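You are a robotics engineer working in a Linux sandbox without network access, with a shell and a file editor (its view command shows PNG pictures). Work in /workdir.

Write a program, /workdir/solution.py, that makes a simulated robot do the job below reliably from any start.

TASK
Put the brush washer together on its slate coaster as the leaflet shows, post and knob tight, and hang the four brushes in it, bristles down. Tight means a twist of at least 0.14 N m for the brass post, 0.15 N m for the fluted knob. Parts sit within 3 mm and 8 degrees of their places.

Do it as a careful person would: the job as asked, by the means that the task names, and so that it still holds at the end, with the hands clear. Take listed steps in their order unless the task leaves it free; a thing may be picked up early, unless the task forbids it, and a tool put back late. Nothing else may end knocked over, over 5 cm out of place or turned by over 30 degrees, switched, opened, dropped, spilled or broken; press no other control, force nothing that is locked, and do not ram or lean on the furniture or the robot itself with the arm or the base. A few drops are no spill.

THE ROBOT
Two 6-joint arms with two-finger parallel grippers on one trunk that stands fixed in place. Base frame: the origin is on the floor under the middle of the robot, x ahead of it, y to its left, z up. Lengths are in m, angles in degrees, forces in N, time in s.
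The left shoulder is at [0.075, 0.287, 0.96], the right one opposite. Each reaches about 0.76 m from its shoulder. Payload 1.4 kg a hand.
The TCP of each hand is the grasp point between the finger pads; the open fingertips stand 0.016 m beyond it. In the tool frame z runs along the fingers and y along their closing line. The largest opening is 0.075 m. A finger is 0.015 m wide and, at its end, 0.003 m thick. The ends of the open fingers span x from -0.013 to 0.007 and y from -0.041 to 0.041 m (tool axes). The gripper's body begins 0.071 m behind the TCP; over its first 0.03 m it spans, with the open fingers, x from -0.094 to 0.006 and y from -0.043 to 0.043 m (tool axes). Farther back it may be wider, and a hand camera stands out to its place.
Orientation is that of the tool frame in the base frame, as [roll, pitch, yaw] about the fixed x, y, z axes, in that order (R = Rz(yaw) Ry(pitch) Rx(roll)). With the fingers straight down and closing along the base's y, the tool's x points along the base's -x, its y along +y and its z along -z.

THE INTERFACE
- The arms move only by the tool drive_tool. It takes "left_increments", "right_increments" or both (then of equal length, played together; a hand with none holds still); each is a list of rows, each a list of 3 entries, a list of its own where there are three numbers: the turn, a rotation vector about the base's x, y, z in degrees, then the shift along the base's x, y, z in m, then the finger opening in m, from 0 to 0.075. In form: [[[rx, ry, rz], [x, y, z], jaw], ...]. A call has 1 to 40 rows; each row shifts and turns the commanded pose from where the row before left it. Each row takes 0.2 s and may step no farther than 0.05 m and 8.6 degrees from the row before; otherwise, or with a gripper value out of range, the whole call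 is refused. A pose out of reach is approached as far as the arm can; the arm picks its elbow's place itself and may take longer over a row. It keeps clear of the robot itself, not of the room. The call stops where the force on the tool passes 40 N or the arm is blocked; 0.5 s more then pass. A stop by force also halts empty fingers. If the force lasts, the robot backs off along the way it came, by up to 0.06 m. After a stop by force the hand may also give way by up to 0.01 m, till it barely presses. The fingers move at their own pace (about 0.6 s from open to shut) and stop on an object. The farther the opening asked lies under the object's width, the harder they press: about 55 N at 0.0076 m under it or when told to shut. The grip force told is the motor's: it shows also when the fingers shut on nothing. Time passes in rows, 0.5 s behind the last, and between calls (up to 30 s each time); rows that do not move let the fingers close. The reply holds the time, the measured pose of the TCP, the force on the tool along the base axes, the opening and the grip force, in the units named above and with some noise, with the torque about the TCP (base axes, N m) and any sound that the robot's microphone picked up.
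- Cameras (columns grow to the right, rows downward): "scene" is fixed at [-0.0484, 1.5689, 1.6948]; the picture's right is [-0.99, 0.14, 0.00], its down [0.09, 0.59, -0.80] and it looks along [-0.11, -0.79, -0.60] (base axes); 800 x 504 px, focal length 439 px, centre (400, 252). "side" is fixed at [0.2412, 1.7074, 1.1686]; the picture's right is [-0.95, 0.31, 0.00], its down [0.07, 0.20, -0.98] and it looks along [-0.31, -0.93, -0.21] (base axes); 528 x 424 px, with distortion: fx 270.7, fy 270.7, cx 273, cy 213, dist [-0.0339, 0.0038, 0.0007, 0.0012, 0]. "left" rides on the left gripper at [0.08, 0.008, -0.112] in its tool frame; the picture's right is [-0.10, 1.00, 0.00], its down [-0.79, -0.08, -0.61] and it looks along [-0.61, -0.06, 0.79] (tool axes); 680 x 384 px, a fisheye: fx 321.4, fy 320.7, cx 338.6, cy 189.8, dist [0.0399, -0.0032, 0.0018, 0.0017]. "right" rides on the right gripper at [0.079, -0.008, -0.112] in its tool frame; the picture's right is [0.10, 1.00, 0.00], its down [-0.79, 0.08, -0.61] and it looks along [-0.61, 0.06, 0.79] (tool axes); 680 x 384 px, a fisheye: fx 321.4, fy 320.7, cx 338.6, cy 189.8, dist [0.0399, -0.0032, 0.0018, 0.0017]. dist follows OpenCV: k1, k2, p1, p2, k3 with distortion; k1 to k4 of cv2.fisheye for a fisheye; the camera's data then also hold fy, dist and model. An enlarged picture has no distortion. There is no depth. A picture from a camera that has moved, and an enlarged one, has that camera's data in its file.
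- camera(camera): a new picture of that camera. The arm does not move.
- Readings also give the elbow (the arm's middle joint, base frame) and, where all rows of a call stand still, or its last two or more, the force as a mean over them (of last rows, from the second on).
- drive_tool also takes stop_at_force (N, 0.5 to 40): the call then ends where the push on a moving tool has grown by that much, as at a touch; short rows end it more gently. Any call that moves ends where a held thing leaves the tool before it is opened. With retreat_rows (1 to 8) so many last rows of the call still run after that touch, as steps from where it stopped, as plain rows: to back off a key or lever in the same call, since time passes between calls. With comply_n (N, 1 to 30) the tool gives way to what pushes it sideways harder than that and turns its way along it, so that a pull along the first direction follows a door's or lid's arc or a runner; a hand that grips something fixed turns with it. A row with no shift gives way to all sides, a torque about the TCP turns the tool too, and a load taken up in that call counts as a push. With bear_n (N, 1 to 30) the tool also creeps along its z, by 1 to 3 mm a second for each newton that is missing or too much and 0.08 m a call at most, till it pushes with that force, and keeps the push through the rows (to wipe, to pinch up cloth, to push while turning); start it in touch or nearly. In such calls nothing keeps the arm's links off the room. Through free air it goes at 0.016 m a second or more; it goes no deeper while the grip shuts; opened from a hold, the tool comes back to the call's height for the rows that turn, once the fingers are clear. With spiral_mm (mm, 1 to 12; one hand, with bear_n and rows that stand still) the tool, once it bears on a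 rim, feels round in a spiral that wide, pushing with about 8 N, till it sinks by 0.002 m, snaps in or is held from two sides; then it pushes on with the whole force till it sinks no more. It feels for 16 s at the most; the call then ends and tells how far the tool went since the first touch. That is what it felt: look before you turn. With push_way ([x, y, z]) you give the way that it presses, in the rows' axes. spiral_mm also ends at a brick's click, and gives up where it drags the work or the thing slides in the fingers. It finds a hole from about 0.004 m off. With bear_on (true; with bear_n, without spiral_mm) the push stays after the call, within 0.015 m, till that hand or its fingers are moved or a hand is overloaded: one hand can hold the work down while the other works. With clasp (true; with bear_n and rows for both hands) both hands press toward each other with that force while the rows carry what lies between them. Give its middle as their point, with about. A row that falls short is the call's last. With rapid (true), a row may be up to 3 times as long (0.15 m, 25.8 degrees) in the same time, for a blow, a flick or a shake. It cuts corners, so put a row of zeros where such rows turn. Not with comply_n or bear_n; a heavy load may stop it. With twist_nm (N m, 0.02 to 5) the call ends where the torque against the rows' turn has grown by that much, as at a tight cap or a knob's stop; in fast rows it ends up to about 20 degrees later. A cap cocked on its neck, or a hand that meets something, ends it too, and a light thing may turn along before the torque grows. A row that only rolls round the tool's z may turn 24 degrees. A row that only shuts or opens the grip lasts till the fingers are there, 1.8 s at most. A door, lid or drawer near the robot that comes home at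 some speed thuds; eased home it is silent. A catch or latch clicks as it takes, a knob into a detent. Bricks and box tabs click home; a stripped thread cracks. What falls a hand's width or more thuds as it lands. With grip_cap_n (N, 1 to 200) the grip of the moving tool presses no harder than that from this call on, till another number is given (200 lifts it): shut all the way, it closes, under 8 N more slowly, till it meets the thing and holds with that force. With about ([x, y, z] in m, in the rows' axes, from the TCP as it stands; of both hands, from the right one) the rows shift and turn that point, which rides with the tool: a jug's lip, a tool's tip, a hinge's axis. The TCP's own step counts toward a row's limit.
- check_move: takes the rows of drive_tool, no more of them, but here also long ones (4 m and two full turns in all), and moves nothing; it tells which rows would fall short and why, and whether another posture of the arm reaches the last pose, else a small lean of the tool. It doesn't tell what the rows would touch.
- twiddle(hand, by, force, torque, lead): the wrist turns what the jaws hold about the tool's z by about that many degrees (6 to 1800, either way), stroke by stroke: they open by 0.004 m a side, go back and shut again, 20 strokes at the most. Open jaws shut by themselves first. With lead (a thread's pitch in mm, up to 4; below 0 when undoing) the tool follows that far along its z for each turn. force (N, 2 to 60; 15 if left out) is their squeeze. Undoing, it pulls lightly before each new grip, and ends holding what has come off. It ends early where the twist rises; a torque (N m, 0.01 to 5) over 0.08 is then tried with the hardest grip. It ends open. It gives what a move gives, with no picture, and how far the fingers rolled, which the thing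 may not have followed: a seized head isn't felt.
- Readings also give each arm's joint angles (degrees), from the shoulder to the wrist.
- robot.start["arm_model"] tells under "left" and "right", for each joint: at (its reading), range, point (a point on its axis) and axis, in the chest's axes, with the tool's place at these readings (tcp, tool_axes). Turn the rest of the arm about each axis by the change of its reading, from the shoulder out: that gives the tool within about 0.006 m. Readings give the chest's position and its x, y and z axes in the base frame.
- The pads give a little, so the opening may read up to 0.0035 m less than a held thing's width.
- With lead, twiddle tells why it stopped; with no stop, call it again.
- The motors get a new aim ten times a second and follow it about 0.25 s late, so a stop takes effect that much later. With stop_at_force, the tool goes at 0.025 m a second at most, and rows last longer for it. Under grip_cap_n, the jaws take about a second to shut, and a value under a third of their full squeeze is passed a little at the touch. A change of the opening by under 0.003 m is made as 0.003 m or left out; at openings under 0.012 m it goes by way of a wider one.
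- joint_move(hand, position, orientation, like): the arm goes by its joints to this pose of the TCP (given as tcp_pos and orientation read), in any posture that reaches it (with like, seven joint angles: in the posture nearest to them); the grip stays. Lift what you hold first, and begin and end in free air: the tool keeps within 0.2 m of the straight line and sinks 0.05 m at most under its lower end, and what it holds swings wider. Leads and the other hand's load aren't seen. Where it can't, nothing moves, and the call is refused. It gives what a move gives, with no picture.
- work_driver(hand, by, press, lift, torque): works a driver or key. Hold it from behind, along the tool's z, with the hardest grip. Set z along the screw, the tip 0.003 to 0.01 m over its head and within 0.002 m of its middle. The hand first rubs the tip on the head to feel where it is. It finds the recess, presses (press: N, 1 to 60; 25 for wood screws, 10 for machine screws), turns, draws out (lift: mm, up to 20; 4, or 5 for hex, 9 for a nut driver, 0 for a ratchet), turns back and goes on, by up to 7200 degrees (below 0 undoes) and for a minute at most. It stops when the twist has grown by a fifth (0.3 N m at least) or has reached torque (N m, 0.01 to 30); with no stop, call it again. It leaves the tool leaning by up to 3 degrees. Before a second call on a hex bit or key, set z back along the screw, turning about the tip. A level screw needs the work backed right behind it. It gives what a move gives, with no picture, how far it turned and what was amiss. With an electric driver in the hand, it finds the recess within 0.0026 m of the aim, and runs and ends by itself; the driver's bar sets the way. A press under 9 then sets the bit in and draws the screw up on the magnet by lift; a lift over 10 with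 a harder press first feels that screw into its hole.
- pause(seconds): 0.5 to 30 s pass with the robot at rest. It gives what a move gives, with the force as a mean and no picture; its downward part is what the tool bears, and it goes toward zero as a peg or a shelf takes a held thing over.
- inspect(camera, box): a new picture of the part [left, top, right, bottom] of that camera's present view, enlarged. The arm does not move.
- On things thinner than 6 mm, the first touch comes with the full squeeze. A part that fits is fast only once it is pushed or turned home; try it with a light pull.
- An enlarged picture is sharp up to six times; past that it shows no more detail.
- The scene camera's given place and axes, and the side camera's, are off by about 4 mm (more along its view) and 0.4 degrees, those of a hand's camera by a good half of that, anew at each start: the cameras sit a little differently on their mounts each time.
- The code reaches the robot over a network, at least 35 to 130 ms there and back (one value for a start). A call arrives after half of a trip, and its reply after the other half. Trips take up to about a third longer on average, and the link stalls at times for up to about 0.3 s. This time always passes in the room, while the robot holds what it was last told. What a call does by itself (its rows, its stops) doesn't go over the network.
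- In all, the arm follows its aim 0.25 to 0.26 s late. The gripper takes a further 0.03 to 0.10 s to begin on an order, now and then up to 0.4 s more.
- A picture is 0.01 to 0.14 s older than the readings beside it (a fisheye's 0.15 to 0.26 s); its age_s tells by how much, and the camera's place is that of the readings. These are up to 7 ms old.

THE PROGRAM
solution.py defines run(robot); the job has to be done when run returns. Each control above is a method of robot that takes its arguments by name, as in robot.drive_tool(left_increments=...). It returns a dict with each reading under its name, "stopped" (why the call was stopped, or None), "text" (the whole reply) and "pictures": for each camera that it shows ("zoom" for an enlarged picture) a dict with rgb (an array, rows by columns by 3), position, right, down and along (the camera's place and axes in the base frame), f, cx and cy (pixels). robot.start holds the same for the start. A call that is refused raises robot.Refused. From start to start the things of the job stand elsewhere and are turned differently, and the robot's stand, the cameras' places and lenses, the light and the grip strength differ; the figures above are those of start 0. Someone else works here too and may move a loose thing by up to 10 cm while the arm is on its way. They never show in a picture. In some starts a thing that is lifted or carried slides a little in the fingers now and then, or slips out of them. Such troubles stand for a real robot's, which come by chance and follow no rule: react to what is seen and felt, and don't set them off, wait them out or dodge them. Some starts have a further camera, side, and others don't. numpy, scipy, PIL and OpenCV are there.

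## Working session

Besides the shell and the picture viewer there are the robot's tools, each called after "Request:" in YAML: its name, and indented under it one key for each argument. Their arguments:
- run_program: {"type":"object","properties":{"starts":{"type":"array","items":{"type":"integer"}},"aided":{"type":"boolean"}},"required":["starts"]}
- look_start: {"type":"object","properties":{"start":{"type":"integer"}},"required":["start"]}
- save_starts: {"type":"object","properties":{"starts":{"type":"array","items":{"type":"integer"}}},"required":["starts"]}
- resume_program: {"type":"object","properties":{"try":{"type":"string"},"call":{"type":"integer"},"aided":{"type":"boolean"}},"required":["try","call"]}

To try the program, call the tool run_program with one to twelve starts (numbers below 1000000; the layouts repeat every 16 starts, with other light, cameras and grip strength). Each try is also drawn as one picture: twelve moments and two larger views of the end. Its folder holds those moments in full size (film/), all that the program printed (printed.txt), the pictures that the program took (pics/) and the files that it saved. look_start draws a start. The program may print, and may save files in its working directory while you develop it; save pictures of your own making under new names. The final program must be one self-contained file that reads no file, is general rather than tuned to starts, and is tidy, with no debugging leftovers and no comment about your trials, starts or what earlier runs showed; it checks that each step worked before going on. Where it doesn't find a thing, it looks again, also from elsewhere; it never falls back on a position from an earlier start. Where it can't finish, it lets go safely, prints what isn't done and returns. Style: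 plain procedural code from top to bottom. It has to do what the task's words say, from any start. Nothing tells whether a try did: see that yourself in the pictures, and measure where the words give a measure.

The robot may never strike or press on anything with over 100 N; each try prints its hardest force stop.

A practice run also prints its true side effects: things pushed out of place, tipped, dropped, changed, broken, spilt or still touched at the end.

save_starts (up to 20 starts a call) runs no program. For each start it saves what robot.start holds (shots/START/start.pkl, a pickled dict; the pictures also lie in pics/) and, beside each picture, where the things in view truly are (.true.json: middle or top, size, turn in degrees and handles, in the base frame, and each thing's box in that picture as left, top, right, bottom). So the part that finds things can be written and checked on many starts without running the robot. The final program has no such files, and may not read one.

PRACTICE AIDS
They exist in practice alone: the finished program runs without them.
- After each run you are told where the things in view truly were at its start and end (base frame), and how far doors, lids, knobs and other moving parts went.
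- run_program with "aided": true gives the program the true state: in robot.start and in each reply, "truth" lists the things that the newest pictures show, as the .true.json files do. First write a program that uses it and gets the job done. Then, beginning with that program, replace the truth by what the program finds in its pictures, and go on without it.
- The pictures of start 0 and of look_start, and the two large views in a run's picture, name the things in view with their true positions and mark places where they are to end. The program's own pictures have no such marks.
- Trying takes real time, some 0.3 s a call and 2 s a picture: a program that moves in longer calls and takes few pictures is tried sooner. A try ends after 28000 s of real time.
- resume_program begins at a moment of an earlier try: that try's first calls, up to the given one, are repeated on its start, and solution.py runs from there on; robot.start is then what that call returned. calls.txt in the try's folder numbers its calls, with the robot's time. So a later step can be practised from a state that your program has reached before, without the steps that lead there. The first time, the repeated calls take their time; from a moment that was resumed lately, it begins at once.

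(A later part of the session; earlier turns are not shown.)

```bash
cd /workdir && cat src/40_vision.py src/45_clearance.py
```

```text
# ---------------------------------------------------------------- measuring in pictures

SLIDE = spread([0.15, 3, 0.15], [2, 0, 2])
PICTURE_DELAY = 0.3


def pixels(pic, points):
    """Where points of the camera's frame fall in its picture."""
    if pic.get("model") == "fisheye":
        r = np.hypot(points[..., 0], points[..., 1]) + 1e-12
        t, k = np.arctan2(r, points[..., 2]), pic["dist"]
        scale = t * np.polyval([k[3], k[2], k[1], k[0], 1], t * t) / r
    else:
        scale = 1 / np.maximum(points[..., 2], 1e-3)
    return np.stack([pic["cx"] - 0.5 + pic["f"] * scale * points[..., 0],
                     pic["cy"] - 0.5 + pic.get("fy", pic["f"]) * scale * points[..., 1]], -1)


def inside(pic, u, border=4):
    return ((u > border) & (u < vec(*pic["rgb"].shape[1::-1]) - 1 - border)).all(-1)


def sample(image, u, how=cv2.INTER_LINEAR):
    u = u.astype(np.float32)
    return cv2.remap(image, u[..., 0], u[..., 1], how)


def prepared(pic):
    """Adds the picture's log brightness, its grain, and a field that tells which way its edges run."""
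    pic = dict(pic)
    pic["log"] = cv2.GaussianBlur(np.log(pic["rgb"].astype(np.float32) + 20), (0, 0), 0.9)
    gx, gy = cv2.Sobel(pic["log"], -1, 1, 0) / 8, cv2.Sobel(pic["log"], -1, 0, 1) / 8
    xx, xy, yy = (gx * gx).sum(2), (gx * gy).sum(2), (gy * gy).sum(2)
    pic["grain"] = max(0.004, float(np.sqrt(np.median(xx + yy))))
    pic["field"] = np.dstack([xx - yy, 2 * xy]) / (xx + yy + (3 * pic["grain"]) ** 2)[..., None]
    return pic


def projected(pic, Z, points, tangents):
    """Pixels and normals of the outline points in the picture, and their slopes by the thing's pose."""
    seen = apply(Z, points)
    u = pixels(pic, seen)
    keep = inside(pic, u) & (seen[:, 2] > 0.01)
    seen, u, points, tangents = seen[keep], u[keep], points[keep], tangents[keep]
    D = np.stack([(pixels(pic, seen + 1e-5 * Z[:3, i]) - u) / 1e-5 for i in range(3)], -1)
    along = np.einsum("nij,nj->ni", D, tangents)
    normals = along[:, ::-1] * [-1, 1] / (np.linalg.norm(along, axis=1, keepdims=True) + 1e-9)
    return u, normals, np.concatenate([np.cross(points[:, None], D), D], -1)


def outline_step(pic, Z):
    return norm(Z[:3, 3]) / MM * (2 / pic["f"] + 0.6 / 321)


def edges_in(pic, name, scene):
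    return projected(pic, scene[name], *visible_outline(name, scene, outline_step(pic, scene[name])))


def edge_votes(field, u, normals):
    v = sample(field, u)
    return v[..., 0] * (normals[:, 0] ** 2 - normals[:, 1] ** 2) + v[..., 1] * 2 * normals[:, 0] * normals[:, 1]


def nearest_edges(pic, u, normals, reach):
    """How far along each normal the likeliest edge lies, and how far it can be trusted."""
    steps = np.arange(-np.ceil(reach) - 2, np.ceil(reach) + 2.01, 0.5)
    along = normals[:, ::-1] * [1, -1]
    strips = [sample(pic["log"], (u + side * along)[:, None] + steps[:, None] * normals[:, None], cv2.INTER_CUBIC)
              for side in (-1.5, 0, 1.5)]
    profile = sum(strips) / 3
    slope, steps = np.linalg.norm(profile[:, 2:] - profile[:, :-2], axis=2), steps[2:-2]
    a, b, c = slope[:, :-2], slope[:, 1:-1], slope[:, 2:]
    merit = ((b >= a) & (b > c)) * b / (b + 6 * pic["grain"]) * np.exp(-(steps / reach) ** 2)
    pick = np.arange(len(u)), merit.argmax(1)
    a, b, c = a[pick], b[pick], c[pick]
    trust = (merit[pick] > 0) * b ** 4 / (b ** 4 + (1.8 * pic["grain"]) ** 4)
    return (steps[pick[1]] + 0.25 * (a - c) / np.minimum(a - 2 * b + c, -1e-9)) * (trust > 0), trust


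def rough_fit(pic, u, normals, slopes, prior):
    """Searches the few ways in which the outline may lie far off; gives the step and what stays open."""
    root = matrix_root(prior)
    _, size, ways = np.linalg.svd(np.einsum("ni,nij->nj", normals, slopes) @ root / np.sqrt(len(u)), False)
    count = min(3, int((size > 1.2).sum()))
    if count == 0:
        return np.zeros(6), 0.0
    few = slice(None, None, len(u) // 250 + 1)
    ways, step = root @ ways[:count].T, max(1.0, (np.prod(7 * size[:count]) / 12000) ** (1 / count))
    best, span = np.zeros(count), 3.5 * size[:count]
    for _ in range(2):
        axes = [np.arange(-np.ceil(s / step), np.ceil(s / step) + 1) * step / k for s, k in zip(span, size)]
        grid = best + np.stack(np.meshgrid(*axes), -1).reshape(-1, count)
        moved = u[few] + np.einsum("nij,gj->gni", slopes[few] @ ways, grid)
        votes = edge_votes(cv2.GaussianBlur(pic["field"], (0, 0), 0.9 * step), moved, normals[few]).mean(1)
        best = grid[(votes * np.exp(-0.02 * (grid ** 2).sum(1))).argmax()]
        span, step = np.full(count, 2 * step), max(1.0, step / 2.5)
    return ways @ best, step + (size[count] if count < len(size) else 0)


def fit(pic, names, scene, prior, y):
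    """Fits the outlines of things together, from a first guess y; gives their poses and how well each matches."""
    scene, start = dict(scene), [scene[name] for name in names]
    blocks = [slice(6 * i, 6 * i + 6) for i in range(len(names))]
    doubt, reach, zoom = prior * (0.15 if y.any() else 1), 0.0, pic["f"] / 321

    def place():
        for name, Z, k in zip(names, start, blocks):
            scene[name] = Z @ expo(y[k])

    place()
    for name, k in zip(names, blocks):
        u, normals, slopes = edges_in(pic, name, scene)
        if len(u) > 15:
            step, vague = rough_fit(pic, u, normals, slopes, doubt[k, k])
            A = np.einsum("ni,nij->nj", normals, slopes) / np.sqrt(len(u)) / 2
            gain = doubt[:, k] @ np.linalg.inv(np.eye(6) + A.T @ A @ doubt[k, k]) @ A.T @ A
            y = y + doubt[:, k] @ np.linalg.solve(doubt[k, k], step)
            doubt, reach = doubt - gain @ doubt[k], max(reach, vague)
            place()
    last = 1.2 + 0.15 * zoom
    first = min(12, last + 1 + 1.5 * reach)
    for turn, reach in enumerate(np.append(np.geomspace(first, last, 7), [last, last])):
        if turn % 4 == 0:
            outlines = [visible_outline(name, scene, outline_step(pic, scene[name])) for name in names]
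        rows, match = [], {}
        dev = {}  # dev
        for name, k, line in zip(names, blocks, outlines):
            u, normals, slopes = projected(pic, scene[name], *line)
            off, trust = nearest_edges(pic, u, normals, reach) if len(u) else (np.zeros(0), np.zeros(0))
            A = np.zeros((len(u), len(y)))
            A[:, k] = np.einsum("ni,nij->nj", normals, slopes)
            rows.append((A, off, trust))
            good = trust * (abs(off) < 0.6 * last)
            match[name] = float(good.mean()) if len(u) > 25 else 0.0
            dev[name] = (u, good)  # dev
        A, off, trust = (np.concatenate(column) for column in zip(*rows))
        step = np.zeros(len(y))
        for _ in range(4):
            weight = trust / (1 + ((off - A @ step) / (0.35 * reach)) ** 2) / (0.6 + 0.15 * zoom) ** 2
            H = A.T @ (A * weight[:, None])
            doubt = prior @ np.linalg.inv(np.eye(len(y)) + H @ prior)
            step = doubt @ (A.T @ (weight * off) + H @ y) - y
        y = y + step
        place()
    surprise = float(y @ np.linalg.solve(prior, y))
    DEV["points"] = dev  # dev
    return {"poses": [scene[name] for name in names], "doubt": doubt, "match": match,
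            "surprise": surprise, "dev": dev,  # dev
            "merit": sum(match.values()) - surprise / 200}


def scene_from(hand):
    view = inv(pose("camera " + hand))
    return {name: view @ pose(name) for name in THINGS if kind(name) != "camera" and known(name)}


def drawing_error(Z):
    """What a fit may be off by however sharp the picture: a little turn and shift, more along the view."""
    sight = inv(Z)[:3, 3]
    floor = np.diag(spread(0.06, 0.04) ** 2)
    floor[3:, 3:] += np.outer(sight, sight) * 0.002 ** 2
    return floor


def best_fit(hand, pic, names, tries=6):
    """Fits things where the filter expects them and, till all match well, from other poses that it allows."""
    expected, G = relative(names, "camera " + hand)
    floor = block_diag(*map(drawing_error, expected))
    prior, scene, results = G @ S["P"] @ G.T + floor, scene_from(hand), []
    for attempt in range(tries):
        guess = matrix_root(prior) @ np.random.default_rng(attempt).normal(size=len(prior)) * (attempt > 0)
        results.append(dict(fit(pic, names, scene, prior, guess), floor=floor))
        if min(results[-1]["match"].values()) > 0.72:
            break
    dump_case(hand, pic, names, results)  # dev
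    return max(results, key=lambda result: result["merit"])


def in_view(hand, pic, name):
    return known(name) and len(edges_in(pic, name, scene_from(hand))[0]) > 25


def measure(hand, pic, names, tries=6):
    """Updates the filter with those things that the picture shows where they may be; gives how well each matches."""
    names = [name for name in names if in_view(hand, pic, name)]
    held = [name for name in names if THINGS[name]["on"] in SIDE and name in STEPS]
    while names:
        result = best_fit(hand, pic, names, tries)
        show(hand, pic, names, result)  # dev
        worst = min(names, key=result["match"].get)
        if held and (result["match"][held[0]] < 0.68 or result["surprise"] > 45):
            loosen(held[0], 2 * SLIDE, pose(THINGS[held[0]]["on"]))
            held = []
        elif result["match"][worst] > 0.53:
            fuse(names, "camera " + hand, result["poses"], result["floor"], result["doubt"])
            against_truth(names)  # dev
            return result["match"]
        else:
            names.remove(worst)
    return {}


def measure_turn(hand, pic, name):
    """Measures a part of known place that may be turned any way about its axis."""
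    def merit(turn):
        THINGS[name]["at"] = at @ frame(rz(turn))
        return best_fit(hand, pic, [name], 1)["merit"] if in_view(hand, pic, name) else 0

    before, at = remembered(), THINGS[name]["at"]
    loosen(name, spread([0, 0, 5], 0))
    merit(max(wrap(np.arange(0, SYMMETRY[name], 10), SYMMETRY[name]), key=merit))
    seen = measure(hand, pic, [name])
    if not seen:
        recall(before)
    return seen


def measure_parts(hand, pic, names):
    """Measures parts together, and then singly those that were missed; those that aren't round may have turned."""
    seen = measure(hand, pic, names)
    for name in [name for name in names if name not in seen]:
        if name in SYMMETRY:
            seen.update(measure_turn(hand, pic, name))
        elif len(names) > 1:
            seen.update(measure(hand, pic, [name]))
    return seen


def camera_pose(pic):
    u, _, vt = np.linalg.svd(np.stack([pic["right"], pic["down"], pic["along"]], 1))
    return frame(u @ vt, pic["position"])


def take_picture(hand, points=None):
    """The hand camera's whole view, or an enlarged part of it around some points of the room."""
    time.sleep(PICTURE_DELAY)
    if points is None:
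        reply = S["robot"].camera(camera=hand)
    else:
        u = pixels(S[hand]["lens"], apply(inv(pose("camera " + hand)), points))
        low, high = np.clip(u.min(0), 0, [680, 384]), np.clip(u.max(0), 0, [680, 384])
        size = int(np.clip((high - low).max() + 14, 114, 380))
        corner = np.clip((low + high - size) / 2, 0, vec(680, 384) - size).astype(int)
        reply = S["robot"].inspect(camera=hand, box=[int(v) for v in (*corner, *(corner + size))])
    pic = reply["pictures"][hand if points is None else "zoom"]
    DEV["truth"] = reply.get("truth")  # dev
    note_reading(hand, camera_pose(pic) @ inv(S[hand]["mount"]))
    return prepared(pic)


def extent(name, at, margin=0.0):
    """Points that enclose a thing at a pose."""
    a = np.radians(np.arange(0, 360, 45))
    points = [(x + (r + margin) * np.cos(t), y + (r + margin) * np.sin(t), z)
              for x, y, _, r, foot, top in shape_of(name)["tubes"] for z in (foot - margin, top + margin) for t in a]
    return apply(at, np.array(points) * MM)


def doubt_of(name, viewer):
    """By how much the place of a thing may be off as a viewer sees it (one standard deviation)."""
    G = relative([name], viewer)[1][3:]
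    return float(np.sqrt(np.linalg.eigvalsh(G @ S["P"] @ G.T)[-1]))


def close_up(hand, name):
    return take_picture(hand, extent(name, pose(name), 3 + 2 * doubt_of(name, "camera " + hand) / MM))


def look(hand, name):
    """Measures a thing in an enlarged picture; gives how well it matches, 0 if it isn't seen."""
    return measure_parts(hand, close_up(hand, name), [name]).get(name, 0.0)


def look_widely(hand, name, allowances, about):
    """Looks for a thing that may have moved, allowing for ever more till it matches well; tells if it is seen."""
    before, results = remembered(), []
    for sigma in allowances:
        recall(before)
        loosen(name, sigma, about)
        results.append((look(hand, name) - 0.04 * len(results), remembered()))
        if cost(results[-1]) > 0.74:
            break
    match, memory = max(results, key=cost)
    recall(memory if match > 0.6 else before)
    return match > 0.6


# ---------------------------------------------------------------- keeping clear

def beads(corners, step, radius=0.0):
    """Balls (x, y, z, radius) along a line through corners."""
    points = np.concatenate([np.linspace(a, b, int(norm(np.subtract(b, a)) / step) + 1, endpoint=False)
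                             for a, b in zip(corners, corners[1:])] + [corners[-1:]])
    return np.column_stack([points, np.full(len(points), radius)])


FINGER_SIDE = [(6, 24, -66), (6, 24, -50), (6, 13, -29), (6, 7.5, -12), (6, 2.7, 16), (-7, 2.7, 16), (-28, 8, -8),
               (-45, 13, -27), (-66, 20, -43), (-94, 24, -52), (-94, 24, -66)]
FINGER_BALLS = np.concatenate([beads(FINGER_SIDE, 7), beads([(x, 0, z) for x, _, z in FINGER_SIDE], 7),
                               beads([(-82, 12, -59), (-6, 12, -59)], 13, 12)]) * MM
BODY_BALLS = np.concatenate([
    beads([(x, y, -81) for x, y in ((-83, -33), (-83, 33), (-5, 33), (-5, -33), (-83, -33))], 17, 12),
    beads([(-44, 0, -100), (-44, 0, -172)], 19, 31), beads([(-5, 0, -123), (65, 0, -123)], 15, 9),
    [[-80, 0, -98, 18], [86, 0, -118, 24]]]) * MM
BAR_FRONT, BAR_TOP, MAST_RADIUS = 0.163, 0.892, 0.035


def moved_balls(T, balls):
    return np.column_stack([apply(T, balls[:, :3]), balls[:, 3]])


def hand_balls(T, jaw):
    finger = FINGER_BALLS + [0, jaw / 2, 0, 0]
    return moved_balls(T, np.concatenate([BODY_BALLS, finger, finger * [1, -1, 1, 1]]))


def link_balls(hand, T):
    """The upper arm with its foot, and the forearm with the wrist."""
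    points, axes, _ = chain(hand, joints(hand, T))
    bend, motor = (points[2] + points[3]) / 2 + 0.02 * UP, points[4] + 0.065 * SIDE[hand] * axes[4]
    return (beads([points[0] - 0.06 * UP, points[1], points[2]], 0.04, 0.042),
            np.concatenate([beads([points[2], bend, points[3]], 0.04, 0.044),
                            beads([points[3], motor, points[4]], 0.03, 0.037)]))


def thing_balls(name, T):
    balls = []
    for x, y, _, r, foot, top in shape_of(name)["tubes"]:
        if r > 8:
            a = np.linspace(0, 2 * np.pi, int(r / 2) + 4)
            balls += [np.column_stack([x + r * np.cos(a), y + r * np.sin(a), z + 0 * a, 0 * a]) for z in (foot, top)]
        else:
            balls.append(beads([(x, y, foot), (x, y, top)], 8, r))
    return moved_balls(T, np.concatenate(balls) * MM)


def gap_between(a, b):
    return float((np.linalg.norm(a[:, None, :3] - b[:, :3], axis=2) - a[:, 3:] - b[:, 3]).min())


def gap_to_thing(balls, name, T):
    if np.linalg.norm(balls[:, :3] - T[:3, 3], axis=1).min() > 0.25:
        return 0.1
    p = apply(inv(T), balls[:, :3])
    x, y, inner, outer, foot, top = (np.array(shape_of(name)["tubes"]) * MM).T[:, :, None]
    r = np.hypot(p[:, 0] - x, p[:, 1] - y)
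    across = np.maximum(r - outer, np.where(inner > 0.02, inner - r, -1))
    along = np.maximum(foot - p[:, 2], p[:, 2] - top)
    gap = np.hypot(np.maximum(across, 0), np.maximum(along, 0)) + np.minimum(np.maximum(across, along), 0)
    return float((gap - balls[:, 3]).min())


def surroundings(hand, without=(), other_arm=True):
    """What a hand has to keep clear of: the poses of the parts and the balls of the other arm."""
    other = OTHER[hand]
    things = {name: pose(name) for name, thing in THINGS.items() if kind(name) in SHAPES
              and (name == "coaster" or not thing["lost"]) and name not in (*without, S[hand]["holds"])}
    arm = np.concatenate([hand_balls(pose(other), 0.075)[::3], moved_balls(pose(other), BODY_BALLS),
                          *link_balls(other, pose(other))])
    return {"things": things, "arm": arm if other_arm else None}


def gap_to_trunk(balls):
    """The gap to the bar that carries the arms, and to the mast on it."""
    bar = np.maximum(balls[:, 0] - BAR_FRONT, balls[:, 2] - BAR_TOP)
    return float((np.minimum(bar, np.hypot(balls[:, 0], balls[:, 1]) - MAST_RADIUS) - balls[:, 3]).min())


def clearance(hand, T, jaw, room, load=None):
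    """The least gap that the hand at T and its load (balls) leave to anything, and to poses where it got stuck."""
    balls, (upper, fore) = hand_balls(T, jaw), link_balls(hand, T)
    body, as_read = balls[:len(BODY_BALLS)], chain(hand, posture(hand, T))[2] @ inv(T)
    gaps = [gap_between(balls, upper) - 0.005, gap_between(body[-1:], fore), gap_to_trunk(moved_balls(as_read, balls))]
    gaps += [max(norm((T - B)[:3, 3]), norm((T - B)[:3, :3]) / 20) - 0.02 for B in S[hand]["barred"]]
    balls = np.concatenate([balls, fore] + ([] if load is None else [moved_balls(T, load)]))
    gaps += [(balls[:, 2] - balls[:, 3]).min() - TABLE, gap_to_trunk(balls)]
    gaps += [gap_to_thing(balls, name, at) for name, at in room["things"].items()]
    if room["arm"] is not None:
        gaps.append(gap_between(np.concatenate([body, balls[len(body)::6], fore]), room["arm"]) - 0.02)
    return min(gaps)


def load_of(hand):
    name = S[hand]["holds"]
    return thing_balls(name, inv(pose(hand)) @ pose(name)) if name else None
```

```bash
cd /workdir && cat src/50_motion.py src/55_finding.py
```

```text
# ---------------------------------------------------------------- moving

STICTION = vec(0.35, 0.7, 0.5, 0.6, 0.5, 0.5)


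def tool_reading(reply, hand):
    roll, pitch, yaw = reply[hand + "_orientation"]
    return frame(rz(yaw) @ ry(pitch) @ rx(roll), reply[hand + "_tcp_pos"])


def take_reply(reply):
    S["reply"] = reply
    for hand in SIDE:
        note_reading(hand, tool_reading(reply, hand))
        S[hand]["width"] = max(0.0, reply[hand + "_gripper_width"])
    return reply


def in_steps(hand, poses, step, turn):
    """The poses with as many more between them as a row's limits, and a nearly stretched arm, call for."""
    fine = poses[:1]
    stretch = [1 / np.sin(np.radians(np.clip(joints(hand, T)[2] - FOREARM_RISE, 12, 90))) for T in poses]
    for A, B, change in zip(poses, poses[1:], np.diff(stretch)):
        spin = np.degrees(norm(rotvec(B[:3, :3] @ A[:3, :3].T)))
        count = int(np.ceil(max(1, norm(B[:3, 3] - A[:3, 3]) / step, spin / turn, abs(change) / 0.12)))
        fine += [between(A, B, (i + 1) / count) for i in range(count)]
    return fine


def drive(hand, poses, jaw=None, rest=0, step=0.04, turn=8.4, **options):
    """Sends the commanded pose (as it reads) through poses, and then lets it rest for some rows."""
    arm = S[hand]
    arm["jaw"] = arm["jaw"] if jaw is None else float(np.clip(jaw, 0, 0.075))
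    poses = in_steps(hand, [arm["aim"]] + poses, step, turn)
    poses += poses[-1:] * rest
    dev_leaflet(hand, poses)  # dev
    rows = [[np.degrees(rotvec(B[:3, :3] @ A[:3, :3].T)).tolist(), (B - A)[:3, 3].tolist(), arm["jaw"]]
            for A, B in zip(poses, poses[1:])]
    for first in range(0, len(rows), 40):
        reply = take_reply(S["robot"].drive_tool(**{hand + "_increments": rows[first:first + 40]}, **options))
        arm["aim"] = poses[min(first + 40, len(rows))]
        note_text(reply)  # dev
        short = re.search(r"as far as the arm can: row (\d+)", reply["text"])
        if reply["stopped"]:
            for side in SIDE:
                S[side]["aim"] = S[side]["read"]
            if "left the tool" not in reply["stopped"]:
                arm["barred"].append(pose(hand))
            raise Trouble(reply["stopped"])
        if short:
            row = first + int(short[1])
            arm["barred"].append(true_tool(hand, poses[row])[0])
            arm["aim"] = between(poses[row - 1], poses[row], 0.5)
            if norm((arm["aim"] - arm["read"])[:3, 3]) < 0.03:
                arm["aim"] = arm["read"]
            raise Trouble("a pose was out of reach of the %s arm" % hand)


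def trim(hand):
    """In free air: takes any lag beyond the joints' friction for an offset, which later moves then make up for."""
    arm = S[hand]
    q = joints(hand, arm["read"])
    lag = np.clip(joints(hand, arm["aim"]) - q, -STICTION, STICTION)
    old = arm["aim"]  # dev
    arm["aim"] = chain(hand, q + lag)[2] @ inv(chain(hand, q)[2]) @ arm["read"]
    log("   trim", hand, (arm["aim"] - old)[:3, 3] / MM, joints(hand, old) - q)  # dev


def set_jaw(hand, jaw):
    drive(hand, [], jaw, rest=1)


def move(hand, T, step=0.02):
    """Goes straight to a true pose."""
    drive(hand, [reading_for(hand, T)], step=step)


def nudge(hand, way, spin, point=None, step=0.005):
    """Shifts the command by way and turns it by spin about a point."""
    aim = S[hand]["aim"]
    lever = np.zeros(3) if point is None else pose(hand)[:3, 3] - point
    drive(hand, [frame(rot(spin) @ aim[:3, :3], aim[:3, 3] + way + np.cross(spin, lever))], step=step)


def settle(hand, T, within, tries=5, height=1.0):
    """Makes up for the joints' friction till the tool is at T; gives how far off it stays."""
    for turn in range(tries + 1):
        now = pose(hand)
        way, spin = (T - now)[:3, 3], rotvec(T[:3, :3] @ now[:3, :3].T)
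        done = norm(way * [1, 1, 1 / height]) < within and norm(spin) < np.radians(1.2)
        if done or turn == tries or norm(S[hand]["aim"][:3, 3] - S[hand]["read"][:3, 3]) > 0.02:
            return norm(way)
        nudge(hand, way, spin * (norm(spin) > np.radians(0.6)))


def by_joints(hand, stops):
    """Poses along straight lines in joint space through the stops."""
    poses, foot = [], S[hand]["mounting"]
    for A, B in zip(stops, stops[1:]):
        a, b = joints(hand, inv(foot) @ A), joints(hand, inv(foot) @ B)
        count = int(max(norm(B[:3, 3] - A[:3, 3]) / 0.028, abs(b - a).max() / 6.5,
                        np.degrees(norm(rotvec(B[:3, :3] @ A[:3, :3].T))) / 7)) + 1
        poses += [foot @ chain(hand, a + (b - a) * (i + 1) / count)[2] for i in range(count)]
    return poses


def raised(hand, T, height):
    """The pose at least so high, and drawn in as far as the arm's reach needs."""
    for back in np.arange(0, 0.2, 0.015):
        way = max(0, height - T[2, 3]) * UP - back * rz(azimuth(hand, T[:3, 3]))[:, 0]
        if slack(hand, shift(*way) @ T) > min(5, slack(hand, T) - 1):
            return shift(*way) @ T
    return T


def detours(hand, start, goal):
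    """Stops on the way: none, then ever higher ones, then ones beside the goal, then ones ever farther aside."""
    yield []
    for z in np.arange(min(start[2, 3], goal[2, 3]) + 0.02, 1.15, 0.025):
        yield [raised(hand, start, z), raised(hand, goal, z)]
    for distance, turn in itertools.product((0.08, 0.14), range(0, 360, 30)):
        beside = shift(*rz(turn) @ vec(distance, 0, 0.02)) @ goal
        if slack(hand, beside) > 4:
            yield [raised(hand, start, beside[2, 3]), beside]
    first, last = raised(hand, start, 0.93), raised(hand, goal, 0.93)
    a, b = joints(hand, first), joints(hand, last)
    for aside in np.random.default_rng(0).normal(size=(400, 6)) * np.linspace(8, 40, 400)[:, None]:
        way = [chain(hand, a + (b - a) * t + aside)[2] for t in (0.25, 0.75)]
        if all(slack(hand, T) > 4 and T[2, 3] > 0.9 and T[0, 3] < 0.5 and T[2, 2] < 0 for T in way):
            yield [first, *way, last]


def route(hand, goal, jaw, margin=0.02):
    """The simplest way to the goal that keeps the margin, or failing that the clearest one; None if there is none."""
    start, room, load = pose(hand), surroundings(hand), load_of(hand)
    ends = [(T, clearance(hand, T, jaw, room, load)) for T in (start, goal)]
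    best = -0.6 * margin, None
    for way in detours(hand, start, goal):
        poses, worst = by_joints(hand, [start] + way + [goal]), 1
        for T in poses[::3] + poses[1::3] + poses[2::3]:
            wanted = min([margin] + [gap - 0.002 + 0.15 * norm(T[:3, 3] - end[:3, 3]) for end, gap in ends])
            worst = min(worst, clearance(hand, T, jaw, room, load) - wanted)
            if worst < best[0]:
                break
        if worst >= 0:
            return poses
        best = max(best, (worst, poses), key=cost)
    log("  no clear route", best[0])  # dev
    return best[1]


def park_pose(hand):
    return frame(attitude(45 * SIDE[hand], 20), vec(0.3, 0.53 * SIDE[hand], 1.0))


def park(hand):
    travel(hand, [park_pose(hand)], may_park=False)


def travel(hand, goals, jaw=None, may_park=True):
    """Takes the hand through free air to the first of some true poses that it can get to; the other arm makes way."""
    width = S[hand]["width"] if jaw is None else max(jaw, S[hand]["width"])
    for goal in goals:
        arm_only = dict(surroundings(hand), things={})
        if may_park and any(
                clearance(hand, T, width, arm_only) < min(0.03, clearance(hand, T, width, dict(arm_only, arm=None)))
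                for T in by_joints(hand, [pose(hand), goal])[::-2]):
            park(OTHER[hand])
        poses = route(hand, goal, width)
        if poses:
            drive(hand, [reading_for(hand, T) for T in poses], jaw, rest=1, step=0.05)
            return trim(hand)
    raise Trouble("no clear way for the %s arm" % hand)


def begin(robot):
    S.clear()
    THINGS.clear()
    S.update(robot=robot, x=np.zeros(0), P=np.zeros((0, 0)), bare=0)
    for hand, side in SIDE.items():
        read, pic = tool_reading(robot.start, hand), robot.start["pictures"][hand]
        S[hand] = {"states": new_states(ARM_SPREAD), "read": read, "aim": read, "jaw": 0.075, "holds": None,
                   "barred": [], "lens": {key: value for key, value in pic.items() if key != "rgb"},
                   "mount": inv(read) @ camera_pose(pic)}
        along = unit([-0.609, -0.0597 * side, 0.791])
        down = unit(np.cross(along, [-0.0975 * side, 0.9952, 0]))
        mount = frame(np.stack([np.cross(down, along), down, along], 1), [0.0795, 0.0077 * side, -0.1121])
        put("camera " + hand, hand, mount, spread(0.2, [1.5, 1.5, 3.2]))
        put("fingers " + hand, hand, np.eye(4), np.zeros(6))
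    anchor_room()
    take_reply(robot.start)


# ---------------------------------------------------------------- finding things

LOOKOUTS = [vec(x, y * side, TABLE) for x, y in ((0.42, 0.1), (0.42, 0.4), (0.27, 0.1), (0.56, 0.2), (0.27, 0.4),
                                                 (0.54, 0.45)) for side in (1, -1)]
CELL = 0.003
GRID = np.stack(np.meshgrid(np.arange(0.1, 0.9, CELL), np.arange(-0.8, 0.8, CELL), [TABLE]), -1)[:, :, 0]
# How a part's colour differs from the table's (log red over green, log green over blue) and by how much that varies,
# then in mm the radius of its patch of colour and the height of that patch along its axis.
LOOKS = {"coaster": (-0.17, -0.22, 0.13, 66, 20), "pot": (-0.15, -0.22, 0.15, 48, 50),
         "sieve": (-0.12, -0.2, 0.13, 38, 9), "holder": (0.73, -0.13, 0.3, 32, 8), "post": (0.17, 0.66, 0.3, 16, 40),
         "brush": (-0.44, -0.64, 0.3, 12, 116), "knob": (-0.1, -0.21, 0.13, 14, 10)}


def views(hand, point, slant, room):
    """Poses over the near part of the table from which a hand's camera sees a point over the fingertips, best first."""
    options, tilts = [], slant + vec(-30, -15, 0, 15)
    for turn, tilt, distance in itertools.product(range(-90, 91, 15), tilts, (0.26, 0.32, 0.38, 0.46)):
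        R = attitude(azimuth(hand, point) + turn, tilt)
        eye = point - distance * R @ ry(-22)[:, 2]
        T = frame(R, eye - R @ THINGS["camera " + hand]["at"][:3, 3])
        if T[2, 3] > 0.9 and T[0, 3] < 0.52 and slack(hand, T) > 6 and clearance(hand, T, 0.075, room) > 0.03:
            blocked = max(0, 0.04 - gap_between(beads([eye, point], 0.02), room["arm"]))
            options.append((distance / 0.1 + blocked / 0.008 + (turn / 60) ** 2 + ((tilt - slant) / 20) ** 2, T))
    return sorted(options, key=cost)


def watch(point, slant):
    """Points the camera of a free hand at a point; gives that hand, or None."""
    for hand in sorted(SIDE, key=lambda side: -SIDE[side] * point[1]):
        options = [] if S[hand]["holds"] else views(hand, point, slant, surroundings(hand))
        if options:
            travel(hand, [T for _, T in options[:4]], 0.075)
            return hand


def likeness(tint, colour, vague):
    return np.exp(-(((tint - colour) / vague) ** 2).sum(2) ** 2)


def table_map(hand, pic):
    """The picture's colours laid out on the table, less the table's own, and where nothing known hides it."""
    points = apply(inv(pose("camera " + hand)), GRID)
    u = pixels(pic, points)
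    seen = inside(pic, u, 8) & (np.linalg.norm(points, axis=2) < 0.6)
    seen[seen] = unhidden(points[seen], {name: Z for name, Z in scene_from(hand).items() if name != "block"}, -4)
    tint = -np.diff(sample(pic["log"], u), axis=2)
    middle = seen & (abs(GRID[..., 0] - 0.42) < 0.14) & (abs(GRID[..., 1]) < 0.55)
    return tint - np.median(tint[middle] if middle.sum() > 500 else tint.reshape(-1, 2), axis=0), seen


def patches(tint, seen, name):
    """Points of the table behind patches that look like a part, each with its long way, likeliest first."""
    def share(image, inner, outer):
        steps = np.arange(-int(outer * MM / CELL), int(outer * MM / CELL) + 1) * CELL / MM
        r = np.hypot(steps, steps[:, None])
        ring = (r >= inner) & (r <= outer)
        total, weight = (cv2.filter2D(v.astype(np.float32), -1, ring / ring.sum()) for v in (image, seen))
        return total / np.maximum(weight, 0.6)

    *colour, vague, radius, _ = LOOKS[kind(name)]
    own = likeness(tint, colour, vague) * seen + 1e-9
    merit = share(own, 0, radius) * share(likeness(tint, 0, 0.14) * seen, radius + 8, radius + 25)
    least = max(0.15, 0.6 * merit.max())
    for _ in range(4):
        point = GRID[np.unravel_index(merit.argmax(), merit.shape)]
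        if merit.max() < least:
            break
        near = np.linalg.norm(GRID - point, axis=2) < radius * MM + 0.018
        way = heading(np.linalg.eigh(np.cov(GRID[near].T, aweights=own[near]))[1][:, -1])
        if kind(name) in ("post", "brush"):
            near = (abs((GRID - point) @ rz(way)) < [0.08, 0.018, 1]).all(2)
            point = np.average(GRID[near], 0, own[near])
        merit[near] = 0
        yield point, way


def rests(name, way):
    """The ways in which a part may rest: how it is turned, the height of its foot and its doubt in mm, how unlikely."""
    def lying(rise):
        return [rz(way + turn) @ ry(90 - rise) for turn in (0, 180)]

    upright = [rz(turn) for turn in range(0, SYMMETRY.get(name, 1), 15)]
    options = [(upright, 0, 0.15, 0)]
    if kind(name) == "brush":
        options = [(lying(0), 15, 5, 0)]
    if name == "knob":
        options += [([rx(180)], 17, 0.15, 0.08), ([rz(turn) @ ry(90) for turn in range(0, 360, 30)], 13, 0.15, 0.08)]
    if name == "post":
        options = [(upright, 5, 3, 0), (lying(0), 7.5, 0.7, 0.02)]
    if name == "post" and known("block"):
        options += [(upright, 24, 1, 0.02), (lying(-20), 34, 6, 0.05), (lying(17), 8, 6, 0.05)]
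    return [(R, *rest) for turns, *rest in options for R in turns]


def suppose(hand, name, point, way, R, foot, doubt):
    """Takes a part to rest where the camera sees it in front of a point of the table."""
    eye, middle = pose("camera " + hand)[:3, 3], R[:, 2] * LOOKS[kind(name)][4] * MM
    point = point + (eye - point) * (foot * MM + middle[2]) / (eye[2] - TABLE)
    put(name, None, frame(R, point - middle), spread(0, 0))
    loosen(name, spread(0, [50, 50, 0]), frame())
    pin(skew(unit(apply(inv(pose(name)), eye))) @ relative([name], "camera " + hand)[1][3:], MM)
    turn = 6 * (name in SYMMETRY or abs(R[2, 2]) < 0.5)
    place = [10, 2, doubt] if kind(name) in ("post", "brush") else [4, 4, doubt]
    loosen(name, spread([0.7 * doubt, 0.7 * doubt, turn], place), frame(rz(way), point))
    if name == "post" and foot == 5:
        put("block", name, shift(z=-0.006), spread(0, 0))
        attach("block", None)


def discover(hand, pic, name, shown):
    """Looks all over a picture for a part whose place isn't known, and tries each likely patch in a close-up."""
    def merit(rest, picture):
        recall(before)
        suppose(hand, name, point, way, *rest[:3])
        scene = scene_from(hand)
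        whole = len(visible_outline(name, {name: scene[name]}, outline_step(picture, scene[name]))[0])
        if len(edges_in(picture, name, scene)[0]) < max(25, shown * whole):
            return 0
        return best_fit(hand, picture, [name], 1)["merit"] - rest[3]

    before = remembered()
    for point, way in patches(*table_map(hand, pic), name):
        if merit(max(rests(name, way), key=lambda rest: merit(rest, pic)), pic) > 0.33:
            zoom = close_up(hand, name)
            merit(max(rests(name, way), key=lambda rest: merit(rest, zoom)), zoom)
            if min(best_fit(hand, zoom, [name])["match"].values()) > 0.65 and measure(hand, zoom, [name]):
                log("found", name, pose(name)[:3, 3] / MM, pose(name)[:3, 2])  # dev
                return
            show(hand, zoom, [name], best_fit(hand, zoom, [name]))  # dev
    recall(before)


def search(names, first=()):
    """Looks from one place after another, always at the points first, till all these parts are found."""
    for count, (slant, point) in enumerate(itertools.product((0, 25, 45), [*first, *LOOKOUTS])):
        if count >= len(first) and all(map(known, names)):
            return
        hand = watch(point, slant)
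        if hand:
            pic = take_picture(hand)
            measure(hand, pic, ["fingers " + hand], 1)
            measure(hand, pic, [name for name in ["coaster"] + STEPS if known(name) and not THINGS[name]["on"]], 1)
            tint, seen = table_map(hand, pic)
            S["bare"] = S["bare"] + seen * (likeness(tint, 0, 0.2) - 0.5)
            for name in names:
                if not known(name):
                    discover(hand, pic, name, 0.8 - slant / 80 - 0.3 * (name == "coaster"))
    raise Trouble("could not find the " + ", the ".join(name for name in names if not known(name)))


def cells(points):
    return (points[:, :2] - GRID[0, 0, :2]) / CELL


def area_round(names, margin):
    """Which cells of the table's map lie between some things, or within a margin (mm) of them."""
    corners = cells(np.concatenate([extent(name, pose(name), margin) for name in names]))
    return cv2.fillConvexPoly(np.zeros(GRID.shape[:2], np.uint8), cv2.convexHull(corners.astype(np.int32)), 1) > 0


def survey():
    """Measures each camera against its own fingers, and finds all parts.

    The floor and the brushes' rest may have the table's colour, so only the table between the parts is relied on.
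    """
    for hand in filter(None, [watch(point, 0) for point in LOOKOUTS[:2]]):
        measure(hand, take_picture(hand), ["fingers " + hand])
        measure(hand, take_picture(hand, apply(pose(hand), [(0, 0.045, 0.01), (0, -0.045, 0.01)])), ["fingers " + hand])
    search(["coaster", "pot", "sieve", "holder", "post", *BRUSHES, "knob"], LOOKOUTS[:4])
    S["table"] = area_round(["coaster"] + STEPS, 15) & ~area_round(BRUSHES, 20)
```

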